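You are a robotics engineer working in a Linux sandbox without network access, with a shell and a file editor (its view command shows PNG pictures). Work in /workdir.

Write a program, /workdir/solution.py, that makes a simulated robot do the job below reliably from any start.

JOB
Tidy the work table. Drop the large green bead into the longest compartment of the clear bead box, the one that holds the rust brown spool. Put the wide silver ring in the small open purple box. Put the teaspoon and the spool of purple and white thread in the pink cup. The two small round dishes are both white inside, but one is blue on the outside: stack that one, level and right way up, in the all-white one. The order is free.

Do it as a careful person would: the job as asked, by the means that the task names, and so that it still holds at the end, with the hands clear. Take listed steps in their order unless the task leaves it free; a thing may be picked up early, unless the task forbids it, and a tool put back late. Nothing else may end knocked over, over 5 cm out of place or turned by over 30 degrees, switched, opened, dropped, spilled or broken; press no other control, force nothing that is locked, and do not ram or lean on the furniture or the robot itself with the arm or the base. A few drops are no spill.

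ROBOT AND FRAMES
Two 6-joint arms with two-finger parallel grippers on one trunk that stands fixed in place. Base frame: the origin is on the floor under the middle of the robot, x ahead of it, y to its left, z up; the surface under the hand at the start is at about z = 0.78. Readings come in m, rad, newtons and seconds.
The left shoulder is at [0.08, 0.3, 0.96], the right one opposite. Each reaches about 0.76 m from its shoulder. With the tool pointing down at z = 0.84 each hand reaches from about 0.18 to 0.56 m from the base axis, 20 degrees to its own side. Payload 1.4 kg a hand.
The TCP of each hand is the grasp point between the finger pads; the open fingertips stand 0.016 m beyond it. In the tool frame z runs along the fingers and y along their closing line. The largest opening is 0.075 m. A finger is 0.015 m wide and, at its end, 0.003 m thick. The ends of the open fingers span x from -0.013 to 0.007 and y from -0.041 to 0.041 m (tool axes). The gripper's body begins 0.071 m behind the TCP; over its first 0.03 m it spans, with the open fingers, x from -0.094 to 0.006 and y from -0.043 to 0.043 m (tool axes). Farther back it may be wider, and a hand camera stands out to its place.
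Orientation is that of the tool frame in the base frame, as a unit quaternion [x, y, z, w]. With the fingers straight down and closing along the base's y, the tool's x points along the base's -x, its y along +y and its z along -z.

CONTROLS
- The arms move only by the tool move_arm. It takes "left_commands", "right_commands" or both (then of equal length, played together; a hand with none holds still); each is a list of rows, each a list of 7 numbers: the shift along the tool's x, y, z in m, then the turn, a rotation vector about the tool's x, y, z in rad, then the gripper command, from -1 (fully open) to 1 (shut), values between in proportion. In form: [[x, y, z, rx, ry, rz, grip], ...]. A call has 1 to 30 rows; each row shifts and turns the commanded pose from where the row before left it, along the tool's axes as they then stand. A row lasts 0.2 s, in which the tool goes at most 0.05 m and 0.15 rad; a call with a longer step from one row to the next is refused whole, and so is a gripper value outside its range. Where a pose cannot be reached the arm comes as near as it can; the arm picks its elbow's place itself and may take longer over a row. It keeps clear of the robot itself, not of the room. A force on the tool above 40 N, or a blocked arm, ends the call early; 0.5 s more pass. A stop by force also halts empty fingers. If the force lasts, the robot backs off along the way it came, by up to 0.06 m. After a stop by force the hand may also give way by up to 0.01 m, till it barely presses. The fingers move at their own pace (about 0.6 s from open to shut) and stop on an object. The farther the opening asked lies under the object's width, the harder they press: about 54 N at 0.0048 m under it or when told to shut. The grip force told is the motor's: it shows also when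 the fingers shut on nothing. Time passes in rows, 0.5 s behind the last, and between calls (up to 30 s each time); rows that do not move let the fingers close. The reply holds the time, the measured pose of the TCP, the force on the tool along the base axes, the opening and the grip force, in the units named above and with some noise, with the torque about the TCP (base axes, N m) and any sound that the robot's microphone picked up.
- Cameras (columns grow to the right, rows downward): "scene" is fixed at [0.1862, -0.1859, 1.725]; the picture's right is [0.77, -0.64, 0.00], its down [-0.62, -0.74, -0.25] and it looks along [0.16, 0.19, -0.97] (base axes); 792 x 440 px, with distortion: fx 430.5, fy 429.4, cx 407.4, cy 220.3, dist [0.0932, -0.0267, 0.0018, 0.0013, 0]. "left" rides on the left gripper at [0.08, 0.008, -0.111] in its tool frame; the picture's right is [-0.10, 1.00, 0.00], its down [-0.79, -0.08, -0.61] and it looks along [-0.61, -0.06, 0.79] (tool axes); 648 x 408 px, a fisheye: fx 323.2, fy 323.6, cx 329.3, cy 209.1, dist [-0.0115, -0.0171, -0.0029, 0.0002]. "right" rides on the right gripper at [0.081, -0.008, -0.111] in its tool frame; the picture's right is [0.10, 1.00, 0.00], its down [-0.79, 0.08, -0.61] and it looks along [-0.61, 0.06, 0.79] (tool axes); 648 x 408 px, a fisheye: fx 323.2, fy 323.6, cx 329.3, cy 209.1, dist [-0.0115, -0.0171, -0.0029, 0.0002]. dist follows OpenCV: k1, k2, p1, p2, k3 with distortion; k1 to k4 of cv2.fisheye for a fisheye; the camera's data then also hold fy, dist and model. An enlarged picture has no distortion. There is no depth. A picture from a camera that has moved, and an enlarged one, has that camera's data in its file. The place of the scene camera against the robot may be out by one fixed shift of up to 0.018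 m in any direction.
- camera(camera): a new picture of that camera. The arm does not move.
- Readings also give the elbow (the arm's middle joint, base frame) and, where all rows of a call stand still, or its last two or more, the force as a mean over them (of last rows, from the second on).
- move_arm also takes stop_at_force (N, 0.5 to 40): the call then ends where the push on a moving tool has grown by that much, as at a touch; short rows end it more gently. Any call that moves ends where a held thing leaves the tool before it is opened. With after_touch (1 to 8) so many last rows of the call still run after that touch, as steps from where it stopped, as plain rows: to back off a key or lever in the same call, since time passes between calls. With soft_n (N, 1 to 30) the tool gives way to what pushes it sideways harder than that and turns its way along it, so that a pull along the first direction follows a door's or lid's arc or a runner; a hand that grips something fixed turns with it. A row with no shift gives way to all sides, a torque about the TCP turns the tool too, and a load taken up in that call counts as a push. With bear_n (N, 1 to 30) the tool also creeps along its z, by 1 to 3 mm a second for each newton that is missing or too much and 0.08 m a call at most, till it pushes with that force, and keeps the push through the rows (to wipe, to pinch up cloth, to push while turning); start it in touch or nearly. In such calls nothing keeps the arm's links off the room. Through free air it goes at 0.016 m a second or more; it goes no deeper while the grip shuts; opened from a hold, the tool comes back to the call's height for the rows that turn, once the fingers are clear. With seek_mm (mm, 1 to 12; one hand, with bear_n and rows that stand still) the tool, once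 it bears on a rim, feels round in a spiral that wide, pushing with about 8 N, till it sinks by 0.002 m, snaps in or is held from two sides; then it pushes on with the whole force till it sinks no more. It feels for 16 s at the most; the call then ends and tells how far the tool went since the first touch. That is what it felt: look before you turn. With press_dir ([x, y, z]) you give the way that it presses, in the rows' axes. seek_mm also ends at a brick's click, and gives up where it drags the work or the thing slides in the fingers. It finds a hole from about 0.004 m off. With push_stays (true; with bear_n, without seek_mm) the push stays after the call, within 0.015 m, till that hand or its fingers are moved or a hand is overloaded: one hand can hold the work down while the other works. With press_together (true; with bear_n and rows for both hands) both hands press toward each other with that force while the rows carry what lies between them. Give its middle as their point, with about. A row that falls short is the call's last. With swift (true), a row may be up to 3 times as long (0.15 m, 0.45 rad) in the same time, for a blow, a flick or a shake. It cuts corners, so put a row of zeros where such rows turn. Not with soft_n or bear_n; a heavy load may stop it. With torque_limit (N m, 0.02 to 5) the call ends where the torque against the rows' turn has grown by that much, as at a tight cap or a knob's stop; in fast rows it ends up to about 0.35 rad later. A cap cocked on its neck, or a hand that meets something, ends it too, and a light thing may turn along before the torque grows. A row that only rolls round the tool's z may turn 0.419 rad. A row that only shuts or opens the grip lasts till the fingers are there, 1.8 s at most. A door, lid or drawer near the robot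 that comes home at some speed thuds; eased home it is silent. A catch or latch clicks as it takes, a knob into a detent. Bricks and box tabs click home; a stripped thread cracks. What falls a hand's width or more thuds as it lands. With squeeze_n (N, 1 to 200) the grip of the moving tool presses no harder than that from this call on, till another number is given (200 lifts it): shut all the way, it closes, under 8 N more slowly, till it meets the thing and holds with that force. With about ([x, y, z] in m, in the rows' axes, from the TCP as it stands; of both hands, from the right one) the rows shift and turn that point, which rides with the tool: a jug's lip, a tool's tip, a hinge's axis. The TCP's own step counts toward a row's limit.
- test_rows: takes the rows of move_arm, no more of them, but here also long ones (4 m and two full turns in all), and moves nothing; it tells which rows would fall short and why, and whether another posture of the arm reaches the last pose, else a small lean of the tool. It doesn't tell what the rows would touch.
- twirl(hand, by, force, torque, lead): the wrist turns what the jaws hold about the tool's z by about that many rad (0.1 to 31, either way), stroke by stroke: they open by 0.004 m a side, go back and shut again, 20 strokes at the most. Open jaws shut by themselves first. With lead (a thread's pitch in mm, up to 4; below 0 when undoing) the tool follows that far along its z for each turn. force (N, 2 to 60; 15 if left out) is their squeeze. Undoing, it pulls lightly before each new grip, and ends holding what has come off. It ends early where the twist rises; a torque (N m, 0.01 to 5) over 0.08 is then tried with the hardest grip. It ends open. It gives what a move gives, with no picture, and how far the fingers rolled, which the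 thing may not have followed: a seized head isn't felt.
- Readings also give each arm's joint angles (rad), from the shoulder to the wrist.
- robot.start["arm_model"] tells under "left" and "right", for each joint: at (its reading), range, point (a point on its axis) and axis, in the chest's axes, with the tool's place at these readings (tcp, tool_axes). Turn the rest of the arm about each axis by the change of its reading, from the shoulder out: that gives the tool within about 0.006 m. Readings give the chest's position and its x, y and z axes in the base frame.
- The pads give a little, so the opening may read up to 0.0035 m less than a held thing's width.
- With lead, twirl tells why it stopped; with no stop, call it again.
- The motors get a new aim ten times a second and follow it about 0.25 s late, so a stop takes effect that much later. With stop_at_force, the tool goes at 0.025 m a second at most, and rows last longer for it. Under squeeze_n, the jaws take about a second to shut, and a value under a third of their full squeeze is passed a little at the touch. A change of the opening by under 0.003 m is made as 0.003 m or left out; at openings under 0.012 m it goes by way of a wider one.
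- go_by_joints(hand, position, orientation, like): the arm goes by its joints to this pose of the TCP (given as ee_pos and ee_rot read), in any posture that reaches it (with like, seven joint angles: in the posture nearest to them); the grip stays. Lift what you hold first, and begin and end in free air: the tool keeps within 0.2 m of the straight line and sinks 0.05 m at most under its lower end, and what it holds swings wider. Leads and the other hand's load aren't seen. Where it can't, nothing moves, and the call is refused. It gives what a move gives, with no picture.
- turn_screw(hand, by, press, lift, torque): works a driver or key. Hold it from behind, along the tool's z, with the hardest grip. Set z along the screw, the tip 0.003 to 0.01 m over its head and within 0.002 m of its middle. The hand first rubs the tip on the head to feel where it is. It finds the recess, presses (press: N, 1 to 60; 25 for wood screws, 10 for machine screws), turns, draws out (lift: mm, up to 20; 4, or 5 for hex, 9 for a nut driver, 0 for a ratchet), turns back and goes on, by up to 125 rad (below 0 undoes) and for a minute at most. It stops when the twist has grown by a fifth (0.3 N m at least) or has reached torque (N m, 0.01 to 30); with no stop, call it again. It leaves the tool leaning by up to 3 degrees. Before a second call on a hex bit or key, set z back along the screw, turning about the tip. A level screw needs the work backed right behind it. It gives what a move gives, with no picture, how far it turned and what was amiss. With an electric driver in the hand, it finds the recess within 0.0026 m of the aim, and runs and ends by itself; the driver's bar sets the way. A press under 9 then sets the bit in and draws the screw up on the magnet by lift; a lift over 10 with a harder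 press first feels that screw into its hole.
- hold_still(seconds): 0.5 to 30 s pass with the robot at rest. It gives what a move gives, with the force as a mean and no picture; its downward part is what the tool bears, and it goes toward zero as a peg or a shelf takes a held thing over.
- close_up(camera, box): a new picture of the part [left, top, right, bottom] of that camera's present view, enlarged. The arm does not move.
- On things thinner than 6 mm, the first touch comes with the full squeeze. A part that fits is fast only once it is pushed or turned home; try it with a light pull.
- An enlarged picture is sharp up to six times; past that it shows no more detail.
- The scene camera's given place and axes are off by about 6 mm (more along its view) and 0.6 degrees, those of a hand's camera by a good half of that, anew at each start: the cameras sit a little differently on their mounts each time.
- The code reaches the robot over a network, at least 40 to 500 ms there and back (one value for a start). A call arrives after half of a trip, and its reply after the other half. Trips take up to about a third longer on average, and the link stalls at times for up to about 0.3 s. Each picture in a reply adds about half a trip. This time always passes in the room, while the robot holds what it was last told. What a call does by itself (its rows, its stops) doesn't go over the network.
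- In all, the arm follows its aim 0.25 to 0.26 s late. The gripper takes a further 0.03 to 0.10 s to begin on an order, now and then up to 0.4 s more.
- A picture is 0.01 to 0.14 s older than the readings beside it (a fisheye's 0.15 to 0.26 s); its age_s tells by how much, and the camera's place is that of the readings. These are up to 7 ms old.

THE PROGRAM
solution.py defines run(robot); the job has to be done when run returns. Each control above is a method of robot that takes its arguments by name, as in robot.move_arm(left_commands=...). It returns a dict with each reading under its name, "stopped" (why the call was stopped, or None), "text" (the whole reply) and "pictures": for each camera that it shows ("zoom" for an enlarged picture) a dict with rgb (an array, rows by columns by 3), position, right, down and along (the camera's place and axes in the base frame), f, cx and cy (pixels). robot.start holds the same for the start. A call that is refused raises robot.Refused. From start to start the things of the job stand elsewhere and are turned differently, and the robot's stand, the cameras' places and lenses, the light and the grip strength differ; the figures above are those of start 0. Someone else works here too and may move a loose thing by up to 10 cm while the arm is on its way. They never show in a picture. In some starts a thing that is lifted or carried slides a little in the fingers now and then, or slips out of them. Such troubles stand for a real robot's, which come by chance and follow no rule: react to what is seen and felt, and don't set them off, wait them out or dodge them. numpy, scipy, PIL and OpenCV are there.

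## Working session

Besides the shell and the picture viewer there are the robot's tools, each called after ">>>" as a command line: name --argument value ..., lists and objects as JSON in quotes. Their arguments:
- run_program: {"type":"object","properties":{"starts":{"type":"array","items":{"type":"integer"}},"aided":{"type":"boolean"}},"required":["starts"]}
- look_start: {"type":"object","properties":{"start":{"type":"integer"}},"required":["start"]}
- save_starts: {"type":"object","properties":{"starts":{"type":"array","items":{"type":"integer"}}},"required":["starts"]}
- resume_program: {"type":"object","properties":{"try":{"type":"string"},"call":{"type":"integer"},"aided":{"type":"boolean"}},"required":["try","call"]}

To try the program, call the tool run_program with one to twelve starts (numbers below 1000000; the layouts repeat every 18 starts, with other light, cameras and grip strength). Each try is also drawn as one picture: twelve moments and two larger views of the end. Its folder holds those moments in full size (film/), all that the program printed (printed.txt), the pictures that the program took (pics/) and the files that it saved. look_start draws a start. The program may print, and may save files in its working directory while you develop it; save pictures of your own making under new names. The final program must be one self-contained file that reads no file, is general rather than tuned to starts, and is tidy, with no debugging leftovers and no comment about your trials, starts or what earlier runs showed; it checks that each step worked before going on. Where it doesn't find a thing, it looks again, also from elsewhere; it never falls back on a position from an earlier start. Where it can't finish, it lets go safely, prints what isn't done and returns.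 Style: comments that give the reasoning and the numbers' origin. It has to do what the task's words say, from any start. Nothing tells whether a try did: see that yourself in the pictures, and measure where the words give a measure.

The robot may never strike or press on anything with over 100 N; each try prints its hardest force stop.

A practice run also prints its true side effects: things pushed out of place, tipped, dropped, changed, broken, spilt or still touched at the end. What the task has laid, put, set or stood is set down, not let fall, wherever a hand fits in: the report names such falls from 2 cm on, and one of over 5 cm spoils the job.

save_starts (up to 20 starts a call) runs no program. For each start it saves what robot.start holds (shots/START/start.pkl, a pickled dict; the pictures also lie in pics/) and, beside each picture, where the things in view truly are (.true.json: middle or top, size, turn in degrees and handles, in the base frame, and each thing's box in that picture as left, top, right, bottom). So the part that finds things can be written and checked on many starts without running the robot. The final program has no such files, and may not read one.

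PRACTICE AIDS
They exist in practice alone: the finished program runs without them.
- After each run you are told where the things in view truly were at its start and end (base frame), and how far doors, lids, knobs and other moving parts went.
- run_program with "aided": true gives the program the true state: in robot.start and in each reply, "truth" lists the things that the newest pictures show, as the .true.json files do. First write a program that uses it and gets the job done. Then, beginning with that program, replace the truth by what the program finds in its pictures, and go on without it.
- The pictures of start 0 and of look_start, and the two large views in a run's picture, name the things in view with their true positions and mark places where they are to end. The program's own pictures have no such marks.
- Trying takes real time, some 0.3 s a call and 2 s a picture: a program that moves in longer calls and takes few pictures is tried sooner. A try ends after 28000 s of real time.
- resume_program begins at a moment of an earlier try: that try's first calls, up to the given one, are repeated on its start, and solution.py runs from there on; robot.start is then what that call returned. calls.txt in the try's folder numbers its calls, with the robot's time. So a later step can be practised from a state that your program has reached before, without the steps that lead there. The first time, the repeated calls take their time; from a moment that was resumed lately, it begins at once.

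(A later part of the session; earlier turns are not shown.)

```bash
cd /workdir && cat build.sh && wc -l src/*.py && ./build.sh && wc solution.py && cat src/a_base.py
```

```text
#!/bin/bash
# usage: build.sh [dev tail]   -> solution.py
cd /workdir
cat src/a_base.py src/b_view.py $(ls src/[c-j]_*.py 2>/dev/null) > solution.py
if [ -n "$1" ]; then cat dev/log.py "$@" >> solution.py; fi
python3 -m py_compile solution.py && wc -l solution.py
   356 src/a_base.py
   364 src/b_view.py
   345 src/c_things.py
   395 src/d_bench.py
   432 src/e_jobs.py
   245 src/f_work.py
    84 src/k0.py
  2221 total
2137 solution.py
  2137  14317 114056 solution.py
"""Tidy the bead table with two arms and their hand cameras.

The arms' readings are off by several degrees, so the program first looks at the
table from a number of postures and works out the joints' true zeros from the
grain of the wood. The same pictures show where the things stand. Each thing is
then looked at again from close by before it is taken, and so is its goal before
it is let go; what has moved or slipped meanwhile is found and taken anew.

Lengths are in metres, angles in radians, places in the base frame. A pose is a
pair (TCP, tool axes as columns). Sizes of things were measured in pictures.
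"""
import contextlib
import itertools

import cv2
import numpy as np
from scipy.ndimage import distance_transform_edt, map_coordinates
from scipy.optimize import least_squares, minimize
from scipy.spatial import ConvexHull
from scipy.spatial.distance import cdist
from scipy.spatial.transform import Rotation

TABLE = 0.78                        # the table top, as the task gives it
MAT = TABLE + 0.004                 # the top of the knitted mat on it
UP = np.array([0.0, 0.0, 1.0])
DOWN_AXES = np.diag([-1.0, 1.0, -1.0])   # fingers down, camera toward the robot
FULL_OPENING = 0.075
TIP = 0.016                         # the fingertips stand this far beyond the TCP
rad = np.radians


class Setback(Exception):
    """A step did not work out; it is begun again after a fresh look."""


MISHAPS = (Setback, ValueError, cv2.error)      # the last two: a fit that breaks down on an odd picture


# ------------------------------------------------------------------ geometry

def unit(v):
    return v / np.linalg.norm(v, axis=-1, keepdims=True)


def wrap(angle):
    return (angle + np.pi) % (2 * np.pi) - np.pi


def turn(vector):
    return Rotation.from_rotvec(vector).as_matrix()


def turn_between(a, b):
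    """Rotation vector, in the base frame, that takes the axes a to the axes b."""
    return Rotation.from_matrix(b @ np.swapaxes(a, -1, -2)).as_rotvec()


def heading_of(v):
    return np.arctan2(v[..., 1], v[..., 0])


def level(heading):
    """The level unit vector with this heading."""
    return np.stack([np.cos(heading), np.sin(heading), np.zeros_like(heading)], -1)


def tool_axes(heading, tilt=0.0, roll=0.0):
    """Fingers leaning by tilt from straight down toward heading. With no roll they
    close level and the camera is on the side away from heading: low for a tilt
    above zero, high for one below."""
    angles = np.stack(np.broadcast_arrays(heading, -np.asarray(tilt), -np.asarray(roll)), -1)
    return Rotation.from_euler("ZYZ", angles).as_matrix() @ DOWN_AXES


def apply(axes, v):
    return np.einsum("...ij,...j->...i", axes, v)


def grid(*ranges):
    """Every combination of the given values, one array for each range."""
    return [g.ravel() for g in np.meshgrid(*ranges, indexing="ij")]


class Kinematics:
    """One arm in closed form: a turn about the vertical, three parallel pitch
    joints, then yaw and roll about one point. Works on whole arrays of postures."""

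    JOINTS = [0, 1, 3, 4, 5, 6]     # the third of the seven readings is no joint

    def __init__(self, model, chest, sign):
        points = np.array(model["point"])[self.JOINTS] + chest
        at = np.array(model["at"])[self.JOINTS]
        roll_axis = unit(np.array(model["axis"][6]))
        base, shoulder, elbow, wrist, yaw_point, roll_point = points
        hub = roll_point + roll_axis * ((yaw_point - roll_point) @ roll_axis)
        self.sign = sign            # the right arm (-1) mirrors the left (+1)
        self.limits = np.array(model["range"])[self.JOINTS]
        self.base = np.array([base[0], base[1], shoulder[2]])
        self.neck, self.upper, self.fore, self.link = (
            np.linalg.norm(b - a) for a, b in
            ((self.base, shoulder), (shoulder, elbow), (elbow, wrist), (wrist, hub)))
        self.bend = at[1] + at[2] - np.arccos((wrist - elbow)[2] / self.fore)
        self.hub_to_tcp = np.array(model["tool_axes"]) @ (model["tcp"] + chest - hub)
        self.shift = np.zeros(3)    # where the whole arm truly stands, less where it is said to

    def chain(self, q):
        """Elbow, wrist, the hub of yaw and roll, TCP and tool axes at the angles q."""
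        q = np.moveaxis(q, -1, 0)
        azimuth, pitch = -self.sign * q[0], q[1] + q[2] + q[3]
        out = level(azimuth)

        def limb(length, angle):
            return length * (np.sin(angle)[..., None] * out + np.cos(angle)[..., None] * UP)

        elbow = self.base + self.shift + self.neck * out + limb(self.upper, q[1])
        wrist = elbow + limb(self.fore, q[1] + q[2] - self.bend)
        hub = wrist + limb(self.link, pitch)
        hand = np.stack([pitch - np.pi, self.sign * (q[4] - np.pi / 2), self.sign * q[5]], -1)
        axes = turn(azimuth[..., None] * UP) @ Rotation.from_euler("YXZ", hand).as_matrix() @ DOWN_AXES
        return elbow, wrist, hub, hub + axes @ self.hub_to_tcp, axes

    def pose(self, q):
        return self.chain(q)[3:]

    def solve(self, tcp, axes):
        """The angles for a pose, elbow up; NaN where it is out of reach."""
        hub = tcp - axes @ self.hub_to_tcp - self.base - self.shift
        azimuth = heading_of(hub)
        m = turn(-azimuth[..., None] * UP) @ axes @ DOWN_AXES
        pitch = np.arctan2(m[..., 0, 2], m[..., 2, 2]) + np.pi
        yaw = -np.arcsin(np.clip(m[..., 1, 2], -1, 1))
        roll = np.arctan2(m[..., 1, 0], m[..., 1, 1])
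        out = np.hypot(hub[..., 0], hub[..., 1]) - self.neck - self.link * np.sin(pitch)
        up = hub[..., 2] - self.link * np.cos(pitch)
        cos = (out ** 2 + up ** 2 - self.upper ** 2 - self.fore ** 2) / (2 * self.upper * self.fore)
        fold = np.where(np.abs(cos) < 1, np.arccos(np.clip(cos, -1, 1)), np.nan)
        lift = np.arctan2(out, up) - np.arctan2(self.fore * np.sin(fold), self.upper + self.fore * cos)
        elbow = fold + self.bend
        return np.stack([-self.sign * azimuth, lift, elbow, wrap(pitch - lift - elbow),
                         np.pi / 2 + self.sign * yaw, self.sign * roll], -1)

    def slack(self, q):
        """How far the nearest joint is from its end. An elbow 0.35 rad from straight counts
        as one, since the hand is slow to settle there and lies far from where it is read."""
        room = np.minimum(q - self.limits[:, 0], self.limits[:, 1] - q).min(-1)
        return np.nan_to_num(np.minimum(room, (q[..., 2] - self.bend - 0.35) / 2), nan=-1.0)


# A finger in tool axes, as sections (z, least x, thickness): its edge on the
# camera's side runs straight at x = FINGER_FRONT, the other slants at 45 degrees.
FINGER = np.array([[TIP, -0.006, 0.003], [-0.013, -0.033, 0.007],
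                   [-0.035, -0.053, 0.015], [-0.060, -0.097, 0.025]])
FINGER_FRONT = 0.006
# The rest of the hand as balls (x, y, z, radius): the rail, the motor, the camera.
HAND_BALLS = np.array(
    [[x, y, -0.076, 0.016] for x in (-0.082, -0.057, -0.033, -0.008) for y in (-0.03, 0.0, 0.03)]
    + [[-0.044, 0.0, z, 0.032] for z in (-0.105, -0.135)]
    + [[-0.084, 0.0, -0.1, 0.016], [0.02, 0.0, -0.122, 0.012], [0.05, 0.0, -0.122, 0.012],
       [0.087, 0.0, -0.12, 0.026]])


def finger_points(opening, side, depths):
    """Points round one finger's sections at these depths (tool axes)."""
    back = np.interp(-depths, -FINGER[:, 0], FINGER[:, 1])
    thick = np.interp(-depths, -FINGER[:, 0], FINGER[:, 2])
    return np.concatenate([
        np.stack([back + (FINGER_FRONT - back) * a, side * (opening / 2 + thick * b), depths], -1)
        for a in (0.0, 0.33, 0.67, 1.0) for b in (0.0, 1.0)])


def finger_slices(opening):
    depths = np.linspace(TIP, -0.062, 9)
    return [finger_points(opening, side, depths[k:k + 2]) for side in (-1, 1) for k in range(8)]


# ------------------------------------------------------------------ moving

# How far each joint trails its command while it turns, measured on slow moves; the
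# shoulder's figure is for each metre of reach, since its friction grows with its load.
TRAILING = np.array([0.0035, 0.029, 0.006, 0.006, 0.0055, 0.005])
STILL = np.zeros(6)


class Arm:
    """One arm. Poses given to it and read from it are true ones: the readings
    with the joints' zero errors taken out."""

    def __init__(self, robot, name, readings):
        self.robot, self.name, self.readings = robot, name, readings
        self.sign = 1 if name == "left" else -1
        self.kin = Kinematics(robot.start["arm_model"][name],
                              np.array(robot.start["chest position"]), self.sign)
        self.offsets = np.zeros(6)  # true angles less read angles, on the whole
        self.play = np.zeros(6)     # what bending and backlash add to that just now
        self.grain = None           # the map of the table that tells the play
        self.mount = np.zeros(6)    # the camera's turn and shift on its mount, tool axes
        self.wood = None            # the table's colour in this hand's camera
        self.aim = self.read_angles  # where the joints are meant to be, as read
        self.sag = np.zeros(6)      # by how much the command has to lead them, friction apart
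        self.command = self.aim     # the angles of the pose that was last commanded
        self.asked_opening = FULL_OPENING
        self.held = None            # the thing in the fingers, posed in tool axes
        self.taken_at = None        # the pose in which it was taken, and how it was held then
        self.way_back = []          # while the hand is down among things: the TCPs it came by
        self.ahead = []             # the postures that it is about to go through
        self.shunned = []           # postures that have not served, each with what its like costs from now on

    @property
    def zeros(self):
        return self.offsets + self.play

    @property
    def read_angles(self):
        return np.array(self.readings[self.name + "_joint angles"])[Kinematics.JOINTS]

    @property
    def angles(self):
        return self.read_angles + self.zeros

    @property
    def intended(self):
        return self.aim + self.zeros

    @property
    def pose(self):
        return self.kin.pose(self.angles)

    @property
    def miss(self):
        """From the TCP to where it is meant to be."""
        return self.kin.pose(self.intended)[0] - self.pose[0]

    @property
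    def held_up(self):
        """Whether it misses by more than friction leaves once that has been made good."""
        return np.linalg.norm(self.miss) > 0.007

    @property
    def opening(self):
        return self.readings[self.name + "_opening"]

    def carried(self):
        return self.held.out_of(*self.pose)

    def slack(self, q):
        return np.minimum(self.kin.slack(q), self.kin.slack(q - self.zeros))

    def dislike(self, postures):
        return sum(np.where(np.abs(postures - posture).max(-1) < 0.2, cost, 0) for posture, cost in self.shunned)

    def rows(self, tcps, axes):
        """Rows that lead the commanded pose through these poses."""
        tcp, tool = self.kin.pose(self.command)
        tcps, axes = np.vstack([tcp, tcps]), np.concatenate([tool[None], axes])
        return (np.stack([np.diff(tcps, axis=0), turn_between(axes[:-1], axes[1:])], 1) @ axes[:-1]).reshape(-1, 6)

    def commands(self, rows):
        grip = float(np.clip(1 - 2 * self.asked_opening / FULL_OPENING, -1, 1))
        return {self.name + "_commands": [[*map(float, row), grip] for row in rows]}

    def allows(self, postures):
        """Whether the robot would go through these true postures; it has its own idea of keeping clear of itself."""
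        rows = self.rows(*self.kin.pose(postures - self.zeros + self.sag))
        try:
            return "fall short" not in self.robot.test_rows(**self.commands(rows))["text"]
        except self.robot.Refused:
            return False

    def send(self, rows, **options):
        """Play rows; a stop or a row that falls short is a setback."""
        for first in range(0, len(rows), 30):
            try:
                reply = self.robot.move_arm(**self.commands(rows[first:first + 30]), **options)
            except self.robot.Refused as refusal:
                raise Setback(f"the {self.name} arm refused a move: {refusal}") from None
            self.readings.update(reply)
            if reply["stopped"] or "out of reach" in reply["text"]:
                self.aim = self.command = self.read_angles      # the robot goes on from where the arm is
                raise Setback(f"the {self.name} arm was stopped: {reply['stopped'] or 'out of reach'}")

    def follow(self, path, speed=0.2, push=0.03):
        """Go through a row of true postures. The command leads each joint by its sag, and by
        its friction the way it has to turn. What is then missing is added to the sag, but
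        push at most, since each millimetre of it presses a newton on anything in the way."""
        path = path - self.zeros
        last_leg = path[-1] - (self.read_angles if len(path) < 12 else path[-10])
        friction = TRAILING * [1, np.hypot(*(self.kin.pose(path[-1])[0] - self.kin.base)[:2]), 1, 1, 1, 1]
        trail = friction * np.clip(last_leg / 0.004, -1, 1)
        commanded = np.vstack([self.command, path + self.sag + trail])
        self.send([*self.rows(*paced(*self.kin.pose(commanded), speed)), STILL])    # the still row lets the arm arrive
        self.aim, self.command = path[-1], commanded[-1]
        missing = self.aim - self.read_angles
        # A joint that was not asked to turn tells of its sag only if friction cannot explain the miss.
        unexplained = missing + trail - np.clip(missing + trail, -friction, friction)
        change = 0.8 * np.where(np.abs(last_leg) > 0.004, missing, unexplained)
        size = np.linalg.norm(self.kin.pose(self.aim + change)[0] - self.kin.pose(self.aim)[0])
        self.sag = self.sag + change * min(1, push / (size + 1e-9))

    def slide(self, tcp, axes=None, speed=0.06, push=0.008):
        """Go straight to a nearby pose."""
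        start, start_axes = self.kin.pose(self.intended)
        swing = np.zeros(3) if axes is None else turn_between(start_axes, axes)
        part = np.linspace(0, 1, int(max(np.linalg.norm(tcp - start) / 0.01, np.linalg.norm(swing) / 0.05)) + 2)[:, None]
        path = self.kin.solve(start + part * (tcp - start), turn(part * swing) @ start_axes)
        if self.slack(path[1:]).min() < min(-0.03, self.slack(self.intended)):
            raise Setback(f"the {self.name} arm cannot reach along its way")
        self.follow(path, speed, push)

    def advance(self, tcp, axes, speed=0.05):
        """Go on to a pose down among the things. Friction leaves the TCP up to a centimetre off, which
        is made good; False if it stays off, since then something is in the way."""
        self.way_back.append(self.kin.pose(self.intended)[0])
        self.slide(tcp, axes, speed, 0.004)
        for close_enough in (0.002, 0.002, 0.004):
            if close_enough < np.linalg.norm(self.miss) < 0.012:
                self.follow(self.intended[None], push=0.003)
        return not self.held_up

    def come_out(self):
        while self.way_back:
            self.slide(self.way_back[-1])
            self.way_back.pop()

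    def set_opening(self, opening, squeeze=200):
        self.asked_opening = opening
        self.send([STILL], squeeze_n=squeeze)

    def look(self):
        """A picture, placed by the table's grain. If that is not found in it, the hand may not yet have been at rest."""
        for pause in ([], [STILL] * 4):
            self.send(pause)
            view = View(self, self.robot.camera(camera=self.name)["pictures"][self.name])
            if self.grain is None or self.grain.locate(view):
                break
        self.play = view.play
        return view


def paced(tcps, axes, speed):
    """One pose for each row of a move at about speed (m/s) from the first of these poses through the rest."""
    shifts, turns = np.diff(tcps, axis=0), turn_between(axes[:-1], axes[1:])
    # A row lasts 0.2 s and may turn by 0.15 rad; slow moves turn slowly too.
    cost = np.maximum(np.linalg.norm(shifts, axis=1) / (0.2 * speed), np.linalg.norm(turns, axis=1) / min(0.14, speed))
    marks = np.concatenate([[0], np.cumsum(cost + 1e-9)])
    steps = np.ones(int(np.ceil(marks[-1])) + (marks[-1] > 2))
    if marks[-1] > 2:               # half steps at both ends keep the soft arm from swinging
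        steps[[0, -1]] = 0.5
    at = np.interp(np.cumsum(steps) / steps.sum() * marks[-1], marks, np.arange(len(marks)))
    k = np.minimum(at.astype(int), len(shifts) - 1)
    return tcps[k] + (at - k)[:, None] * shifts[k], turn((at - k)[:, None] * turns[k]) @ axes[k]


def joint_path(start, end):
    return np.linspace(start, end, int(np.abs(end - start).max() / 0.03) + 2)
```

```bash
cd /workdir && cat src/b_view.py
```

```text
# ------------------------------------------------------------------ seeing

# Tints of the things, as View.tint_and_light gives them; several where shade changes them.
TINTS = {
    "wood": [(0.0, 0.0)], "grey": [(-0.13, 0.18)], "green": [(-0.62, -0.15), (-0.45, -0.08)],
    "pink": [(0.12, 0.31), (0.21, 0.24)], "mat": [(0.40, 0.53)], "rust": [(0.44, 0.11), (0.55, 0.0)],
    "purple": [(0.06, 0.66), (0.16, 0.87), (0.16, 0.60)], "thread": [(-0.08, 0.42), (-0.07, 0.54)],
    "navy": [(-0.5, 0.58), (-0.35, 0.45)], "yellow": [(0.1, -0.4), (0.25, -0.6)]}


def as_bytes(image):
    return (np.clip(image, 0, 1) * 255 + 0.5).astype(np.uint8)


def above_surround(image, clear):
    steps = np.clip(image * clear * 100 + 128, 0, 255).astype(np.uint8)
    return image - (cv2.medianBlur(steps, 81).astype(np.float32) - 127.5) / 100


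def camera_pose(arm, angles, seat_position, seat_axes):
    """True place and axes (right, down, along as columns) of a hand's camera, and of its tool."""
    tcp, tool = arm.kin.pose(angles + arm.offsets)
    return tcp + apply(tool, seat_position + arm.mount[3:]), tool @ turn(arm.mount[:3]) @ seat_axes, tcp, tool


class View:
    """One picture of a hand's fisheye camera, with the place it was taken from."""

    def __init__(self, arm, picture):
        self.arm, self.rgb = arm, picture["rgb"]
        self.focal = np.float32([picture["f"], picture["fy"]])
        self.middle = np.float32([picture["cx"], picture["cy"]])
        self.lens = np.float32([*picture["dist"][::-1], 1.0])
        self.angles, self.opening = arm.read_angles, arm.opening
        tcp, tool = arm.kin.pose(self.angles)
        self.seat = ((picture["position"] - tcp + arm.kin.shift) @ tool,
                     tool.T @ np.array([picture["right"], picture["down"], picture["along"]]).T)
        # What bending and backlash add in this picture: till the grain tells, as much as earlier on the same way in.
        self.play = arm.play if arm.way_back else np.zeros(6)
        self.place()
        smooth = self.smooth()
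        hue, saturation, value = cv2.split(cv2.cvtColor(smooth, cv2.COLOR_RGB2HSV))
        wood = self.clear & (hue > 20) & (hue < 55) & (saturation > 0.1) & (saturation < 0.4) & (value > 70)
        if wood.sum() > 4000 or arm.wood is None:
            arm.wood = np.median(smooth[wood if wood.any() else self.clear], 0)
        self.wood = arm.wood
        self.classes = {}           # for each colour a picture of bytes, to spare memory

    def smooth(self):
        return cv2.GaussianBlur(self.rgb.astype(np.float32), (0, 0), 0.8) + 8

    def tint_and_light(self):
        """Each pixel's tint (log red and log blue over green) and log brightness, with
        the wood as zero: that takes out the camera's cast and exposure."""
        logs = np.log(self.smooth() / self.wood)
        return logs[..., ::2] - logs[..., 1:2], logs.mean(2)

    def colour(self, name):
        """For each pixel how surely it is of this colour, from 0 to 1."""
        if name not in self.classes:
            self.classes = {**self.classify(), **self.classes}
        return self.classes[name] / np.float32(255)

    def classify(self):
        tint, light = self.tint_and_light()
        weights = {key: sum(np.exp(-((tint - np.float32(one)) ** 2).sum(2) / (2 * 0.07 ** 2)) for one in tints)
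                   for key, tints in TINTS.items()}
        total = sum(weights.values()) + 1e-12
        share = {key: weight / total for key, weight in weights.items()}
        grey, lit = share.pop("grey"), np.clip((light + 0.75) / 0.3, 0, 1)
        # Bare metal has no colour of its own; it is paler or brighter than what lies round it.
        paler = tint @ np.float32([-0.58, 0.81])
        shine = above_surround(paler, self.clear) / 0.2 + np.maximum(above_surround(light, self.clear), 0) / 0.6
        # On purple or on the mat, all that is grey stands out.
        ground = share["purple"] + share["mat"]
        shine = np.maximum(shine, ground - above_surround(ground, self.clear))
        share.update(white=grey * lit, black=(grey + share["navy"]) * (1 - lit), silver=np.clip(shine, 0, 1) * (grey + share["wood"]),
                     spool=share.pop("thread") + share["yellow"])       # its core is yellow
        # Through the clear box shows whatever it holds; dark and blue lie both in it and beside it.
        share["clear"] = 1 - share["mat"] - share["wood"] - np.maximum(share["navy"], share["black"]) / 2
        return {key: as_bytes(image) for key, image in share.items()}

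    def take_changes_for(self, colour, earlier):
        """Let this colour be whatever differs from all these earlier views from the same stand.
        Shadows change the light alone, and over wide patches."""
        tint, light = self.tint_and_light()
        change = np.min([np.hypot(np.linalg.norm(tint - old_tint, axis=2) / 0.12, above_surround(light - old_light, self.clear) / 0.2)
                         for old_tint, old_light in map(View.tint_and_light, earlier)], 0)
        self.classes[colour] = as_bytes(change - 0.15)

    def place(self):
        """Work out the true poses by what is known of the arm's errors now."""
        self.position, self.axes, self.tcp, self.tool = camera_pose(self.arm, self.angles + self.play, *self.seat)
        self.clear = self.clear_of_hand()

    def towards(self, points):
        return points - self.position.astype(points.dtype)      # large grids stay in single precision

    def pixels(self, points):
        return self.pixels_of_rays(self.towards(points) @ self.axes.astype(points.dtype))

    def pixels_of_rays(self, rays):
        side = np.hypot(rays[..., 0], rays[..., 1]) + 1e-9
        angle = np.minimum(np.arctan2(side, rays[..., 2]), 1.5)
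        scale = angle * np.polyval(self.lens, angle ** 2) / side
        return self.middle + self.focal * rays[..., :2] * scale[..., None]

    def rays(self, pixels):
        """Unit rays through pixels, in the camera's axes."""
        flat = (pixels - self.middle) / self.focal
        size = np.linalg.norm(flat, axis=-1, keepdims=True) + 1e-9
        angle = size
        for _ in range(6):
            angle = size / np.polyval(self.lens, angle ** 2)
        return np.concatenate([flat / size * np.sin(angle), np.cos(angle)], -1)

    def on_plane(self, pixels, height):
        return meet_plane(self.position, self.rays(pixels) @ self.axes.T, height)

    def from_tool(self, points):
        return self.tcp + points @ self.tool.T

    def clear_of_hand(self):
        """The pixels that show neither the hand itself nor the lens's black corners."""
        rows, columns = self.rgb.shape[:2]
        clear = np.zeros((rows, columns), np.uint8)
        cv2.circle(clear, tuple(map(int, self.middle)), int(self.focal[0]) - 3, 1, -1)
        body = [np.stack(grid([-0.097, 0.008], [y, y + 0.025], [-0.055, -0.08, -0.1, -0.15]), -1)
                for y in np.arange(-0.075, 0.07, 0.025)]
        return clear.astype(bool) & ~self.covered([self.from_tool(part) for part in finger_slices(self.opening) + body])

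    def covered(self, parts):
        """The pixels that show these convex parts, and three more all round."""
        mask = np.zeros(self.rgb.shape[:2], np.uint8)
        for part in parts:
            cv2.fillConvexPoly(mask, cv2.convexHull(self.pixels(part).astype(np.int32)), 1)
        return cv2.dilate(mask, np.ones((7, 7), np.uint8)) > 0

    def telling(self, others):
        """How much each pixel tells: nothing where it shows the hand or one of these known things."""
        weight = self.clear.astype(np.float32)
        for other in others:
            for colour in other.shape.layers:
                weight *= 1 - other.silhouette(self, colour) * self.colour(colour)
        return weight

    def sample(self, image, points):
        """The values of an image of this view where these points (a 2-D array of them) show."""
        return cv2.remap(image, self.pixels(points).astype(np.float32), None, cv2.INTER_LINEAR)

    def sharpness(self, points):
        """About how many pixels show a square millimetre of a level surface at these points."""
        rays = self.towards(points)
        return -rays[..., 2] / np.linalg.norm(rays, axis=-1) ** 3 * (self.focal[0] / 1000) ** 2

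    def sees(self, points):
        return self.sample(self.clear.astype(np.float32), points) > 0.99


def meet_plane(origin, rays, height):
    return origin + rays * ((height - origin[..., 2]) / np.minimum(rays[..., 2], -0.05))[..., None]


def plane_points(low, high, step, height):
    """A level grid of points; its first index runs along x, its second along y."""
    x, y = np.meshgrid(*[np.arange(low[k], high[k], step).astype(np.float32) for k in (0, 1)], indexing="ij")
    return np.stack([x, y, np.full_like(x, height)], -1)


def overhead(views, colour, points, others):
    """The views' mean for a colour at these points; a sharper view counts more."""
    total, shares = 0, 0.5
    for view in views:
        share = view.sample(view.telling(others), points) * view.sharpness(points)
        total, shares = total + view.sample(view.colour(colour), points) * share, shares + share
    return (total / shares).astype(np.float32)


# ------------------------------------------------------------------ calibrating

REACH_LOW, REACH_HIGH = (0.15, -0.6), (0.9, 0.6)    # the part of the table within reach


def fingertip_pixels(views):
    """Where the two open fingertips show. They stay put and dark in all pictures
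    of a hand while what lies behind them changes."""
    view = views[0]
    image = np.percentile([v.rgb.max(2) for v in views], 70, axis=0).astype(np.float32)
    tips = []
    for expected in view.pixels(view.from_tool(TIP_MARKS)):
        # The mount's error of some 3 mm moves a tip by up to 25 pixels.
        corner = np.round(expected).astype(int) - 30
        patch = cv2.resize(image[corner[1]:corner[1] + 70, corner[0]:corner[0] + 60], None,
                           fx=4, fy=4, interpolation=cv2.INTER_CUBIC)
        dark = patch < (np.median(patch[:30]) + np.percentile(patch[-30:], 10)) / 2
        _, labels, stats, _ = cv2.connectedComponentsWithStats(dark.astype(np.uint8))
        rows, columns = np.nonzero(labels == 1 + np.argmax(stats[1:, cv2.CC_STAT_AREA]))
        end = rows < rows.min() + 10
        tips.append(corner + (np.array([columns[end].mean(), rows.min() - 0.5]) - 1.5) / 4)
    return np.array(tips)


# The corners of the open fingertips that stand highest in the picture.
TIP_MARKS = np.array([[FINGER_FRONT, y, TIP] for y in (-0.0392, 0.0392)])


def grain_map(view, points, lowest):
    """The table's fine pattern as seen from above, evened in contrast, and where it is
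    in sight from an elevation of lowest or more."""
    grey = view.sample(np.log(view.rgb.mean(2, dtype=np.float32) + 10), points)
    fine = cv2.GaussianBlur(grey, (0, 0), 0.8) - cv2.GaussianBlur(grey, (0, 0), 5)
    fine /= np.sqrt(cv2.GaussianBlur(fine ** 2, (0, 0), 8) + 1e-5)
    return fine, view.sees(points) & (-unit(view.towards(points))[..., 2] > np.sin(lowest))


def fills(mask, half):
    """Where a patch of this half size lies wholly within a mask."""
    return cv2.erode(mask.astype(np.uint8), np.ones((2 * half, 2 * half), np.uint8)) > 0


def patch_spots(usable, spacing, edge):
    spots = np.zeros_like(usable)
    spots[edge:-edge:spacing, edge:-edge:spacing] = True
    return np.argwhere(spots & usable)


def patch_shift(first, second, i, j, half, room):
    """By how many cells the patch of one grain map at (i, j) lies off in another; None if it is not found."""
    edge = half + room
    fit = cv2.matchTemplate(second[i - edge:i + edge, j - edge:j + edge],
                            first[i - half:i + half, j - half:j + half], cv2.TM_CCOEFF_NORMED)
    _, best, _, (column, row) = cv2.minMaxLoc(fit)
    if best < 0.55 or not (0 < row < 2 * room and 0 < column < 2 * room):
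        return None
    return np.array([row - room + peak_offset(fit[row - 1:row + 2, column]),
                     column - room + peak_offset(fit[row, column - 1:column + 2]), 0])


def peak_offset(three):
    return 0.5 * (three[0] - three[2]) / min(three[0] - 2 * three[1] + three[2], -1e-6)


def softened(gaps):
    """Gaps, in units of their noise, so weighed that wrong matches count little.
    Neighbouring patches overlap, so each counts half."""
    size = (gaps ** 2).sum(1, keepdims=True) + 1e-9
    return (0.5 * gaps * np.sqrt(np.log1p(size) / size)).ravel()


def match_grain(views, step, search):
    """Find the same patches of table in pairs of views. Returns for each match the
    two views' numbers, the two rays, and whether the patch is of the knitted mat."""
    def mapped(view):   # its grain, where a patch is wholly in sight, and where that is of wood and of the mat
        fine, seen = grain_map(view, points, rad(32))
        return as_bytes(fine / 8 + 0.5), fills(seen, half), *(
            cv2.blur(view.sample(view.colour(colour), points), (2 * half, 2 * half)) > 0.8 for colour in ("wood", "mat"))

    points = plane_points(REACH_LOW, REACH_HIGH, step, TABLE)
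    half, room = int(0.021 / step), int(search / step)
    grain, whole, wood, mat = zip(*map(mapped, views))
    matches = []
    for a, b in itertools.combinations(range(len(views)), 2):
        both = patch_spots(whole[a] & whole[b] & (wood[a] | mat[a]), half, half + room)
        for i, j in both[::len(both) // 40 + 1]:
            shift = patch_shift(grain[a], grain[b], i, j, half, room)
            if shift is not None:
                matches.append([a, b, *unit((points[i, j] - views[a].position) @ views[a].axes),
                                *unit((points[i, j] + step * shift - views[b].position) @ views[b].axes), mat[a][i, j]])
    return np.array(matches).reshape(-1, 9)


def calibrate(arms, views):
    """Fit the arms' errors so that all views agree on the table's pattern and the
    fingertips show where they are. Returns the number of matches that then agree."""
    own = [[k for k, view in enumerate(views) if view.arm is arm] for arm in arms]
    tips = [fingertip_pixels([views[k] for k in ks]) for ks in own]
    angles = np.array([view.angles for view in views])
    seats = [np.array([view.seat[k] for view in views]) for k in (0, 1)]
    told = [arm.kin.pose(angles[ks])[0].mean(0) for arm, ks in zip(arms, own)]
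    # Expected sizes of the unknowns, from the task's figures: per arm six zeros, the
    # mount's turn and shift and the arm's shift; the mat's thickness; per view the joints' play.
    spread = np.concatenate([np.tile([0.05] * 6 + [0.006] * 3 + [0.004] * 3 + [0.02] * 3, 2), [0.004],
                             np.tile([0.002, 0.002, 0.002, 0.005, 0.005, 0.005], len(views))])

    def adopt(x):
        x = np.append(x, np.zeros(len(spread) - len(x))) * spread
        for arm, errors in zip(arms, x[:30].reshape(2, 15)):
            arm.offsets, arm.mount, arm.kin.shift = errors[:6], errors[6:12], errors[12:]
        return x[30], x[31:].reshape(-1, 6)

    def misfit(x, matches, noise):
        mat, play = adopt(x)
        position, axes, others = np.zeros((len(views), 3)), np.zeros((len(views), 3, 3)), [x]
        for arm, ks, seen, middle in zip(arms, own, tips, told):
            position[ks], axes[ks], tcp, tool = camera_pose(arm, angles[ks] + play[ks], seats[0][ks], seats[1][ks])
            marks = (tcp[:, None] + TIP_MARKS @ np.swapaxes(tool, 1, 2) - position[ks, None]) @ axes[ks]
            others.append((views[ks[0]].pixels_of_rays(marks.mean(0)) - seen).ravel() / 0.3)
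            others.append((tcp.mean(0) - middle) / 0.008)   # on the whole the TCP is read about right
        a, b = matches[:, :2].astype(int).T
        height = TABLE + mat * matches[:, 8]
        gap = (meet_plane(position[a], apply(axes[a], matches[:, 2:5]), height)
               - meet_plane(position[b], apply(axes[b], matches[:, 5:8]), height))[:, :2] / noise
        return np.concatenate([softened(gap), *others])

    # From coarse to fine; the joints' play is let in only at the last stage.
    x = np.zeros(31)
    for step, search, noises in ((0.002, 0.05, (0.015, 0.004)), (0.002, 0.02, (0.002,)), (0.001, 0.005, (0.0007,))):
        matches = match_grain(views, step, search)
        if step < 0.002:
            x = np.append(x, np.zeros(6 * len(views)))
        for noise in noises:
            x = least_squares(misfit, x, args=(matches, noise), max_nfev=12, ftol=1e-4).x
        for view, play in zip(views, adopt(x)[1]):
            view.play = play
            view.place()
    gaps = np.linalg.norm(misfit(x, matches, 0.0007)[:2 * len(matches)].reshape(-1, 2), axis=1)
    return int((gaps < 0.5).sum())


class Grain:
    """A map of the pattern of wood and mat, a millimetre a cell, made from calibrated views.
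    It tells later views where they truly are: sag changes with the posture, by up to 5 mm."""

    def __init__(self, views, mat):
        self.points = plane_points(REACH_LOW, REACH_HIGH, 0.001, TABLE)
        self.on_mat = mat.beside(self.points) < 0
        self.points[self.on_mat, 2] = MAT
        total, weights = np.zeros((2, *self.points.shape[:2]), np.float32)
        for view in views:
            fine, usable = self.seen_in(view)
            weight = cv2.blur(fills(usable, 5).astype(np.float32), (9, 9)) * view.sharpness(self.points) ** 2
            total += fine * weight
            weights += weight
        self.pattern, self.known = total / (weights + 1e-3), weights > 0.01

    def seen_in(self, view):
        fine, seen = grain_map(view, self.points, rad(22))
        wood, mat = (view.sample(view.colour(colour), self.points) for colour in ("wood", "mat"))
        return fine, seen & (np.where(self.on_mat, mat, wood) > 0.5)

    def locate(self, view):
        """Fit the joints' play in this view. False if too little of the pattern shows in it."""
        def gaps(x):
            position, axes, _, _ = camera_pose(view.arm, view.angles + spread * x, *view.seat)
            return (meet_plane(position, rays @ axes.T, targets[:, 2]) - targets)[:, :2]

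        half, spread, x = 14, 0.008, np.zeros(6)
        for room, noises in ((16, (0.004, 0.0015)), (4, (0.0007,))):
            fine, usable = self.seen_in(view)
            spots = patch_spots(fills(usable & self.known, half - 4), 10, half + room)
            found = [(self.points[i, j], shift) for i, j in spots[::len(spots) // 400 + 1]
                     if (shift := patch_shift(fine, self.pattern, i, j, half, room)) is not None]
            if len(found) < 15:
                return False
            seen, shifts = np.swapaxes(found, 0, 1)
            rays, targets = unit((seen - view.position) @ view.axes), seen + 0.001 * shifts
            for noise in noises:
                x = least_squares(lambda x: np.append(softened(gaps(x) / noise), x), x, max_nfev=15).x
            # Most matches must agree, on a play that joints can have.
            if np.median(np.linalg.norm(gaps(x), axis=1)) > 0.002 or np.abs(x).max() > 4:
                return False
            view.play = spread * x
            view.place()
        return True
```

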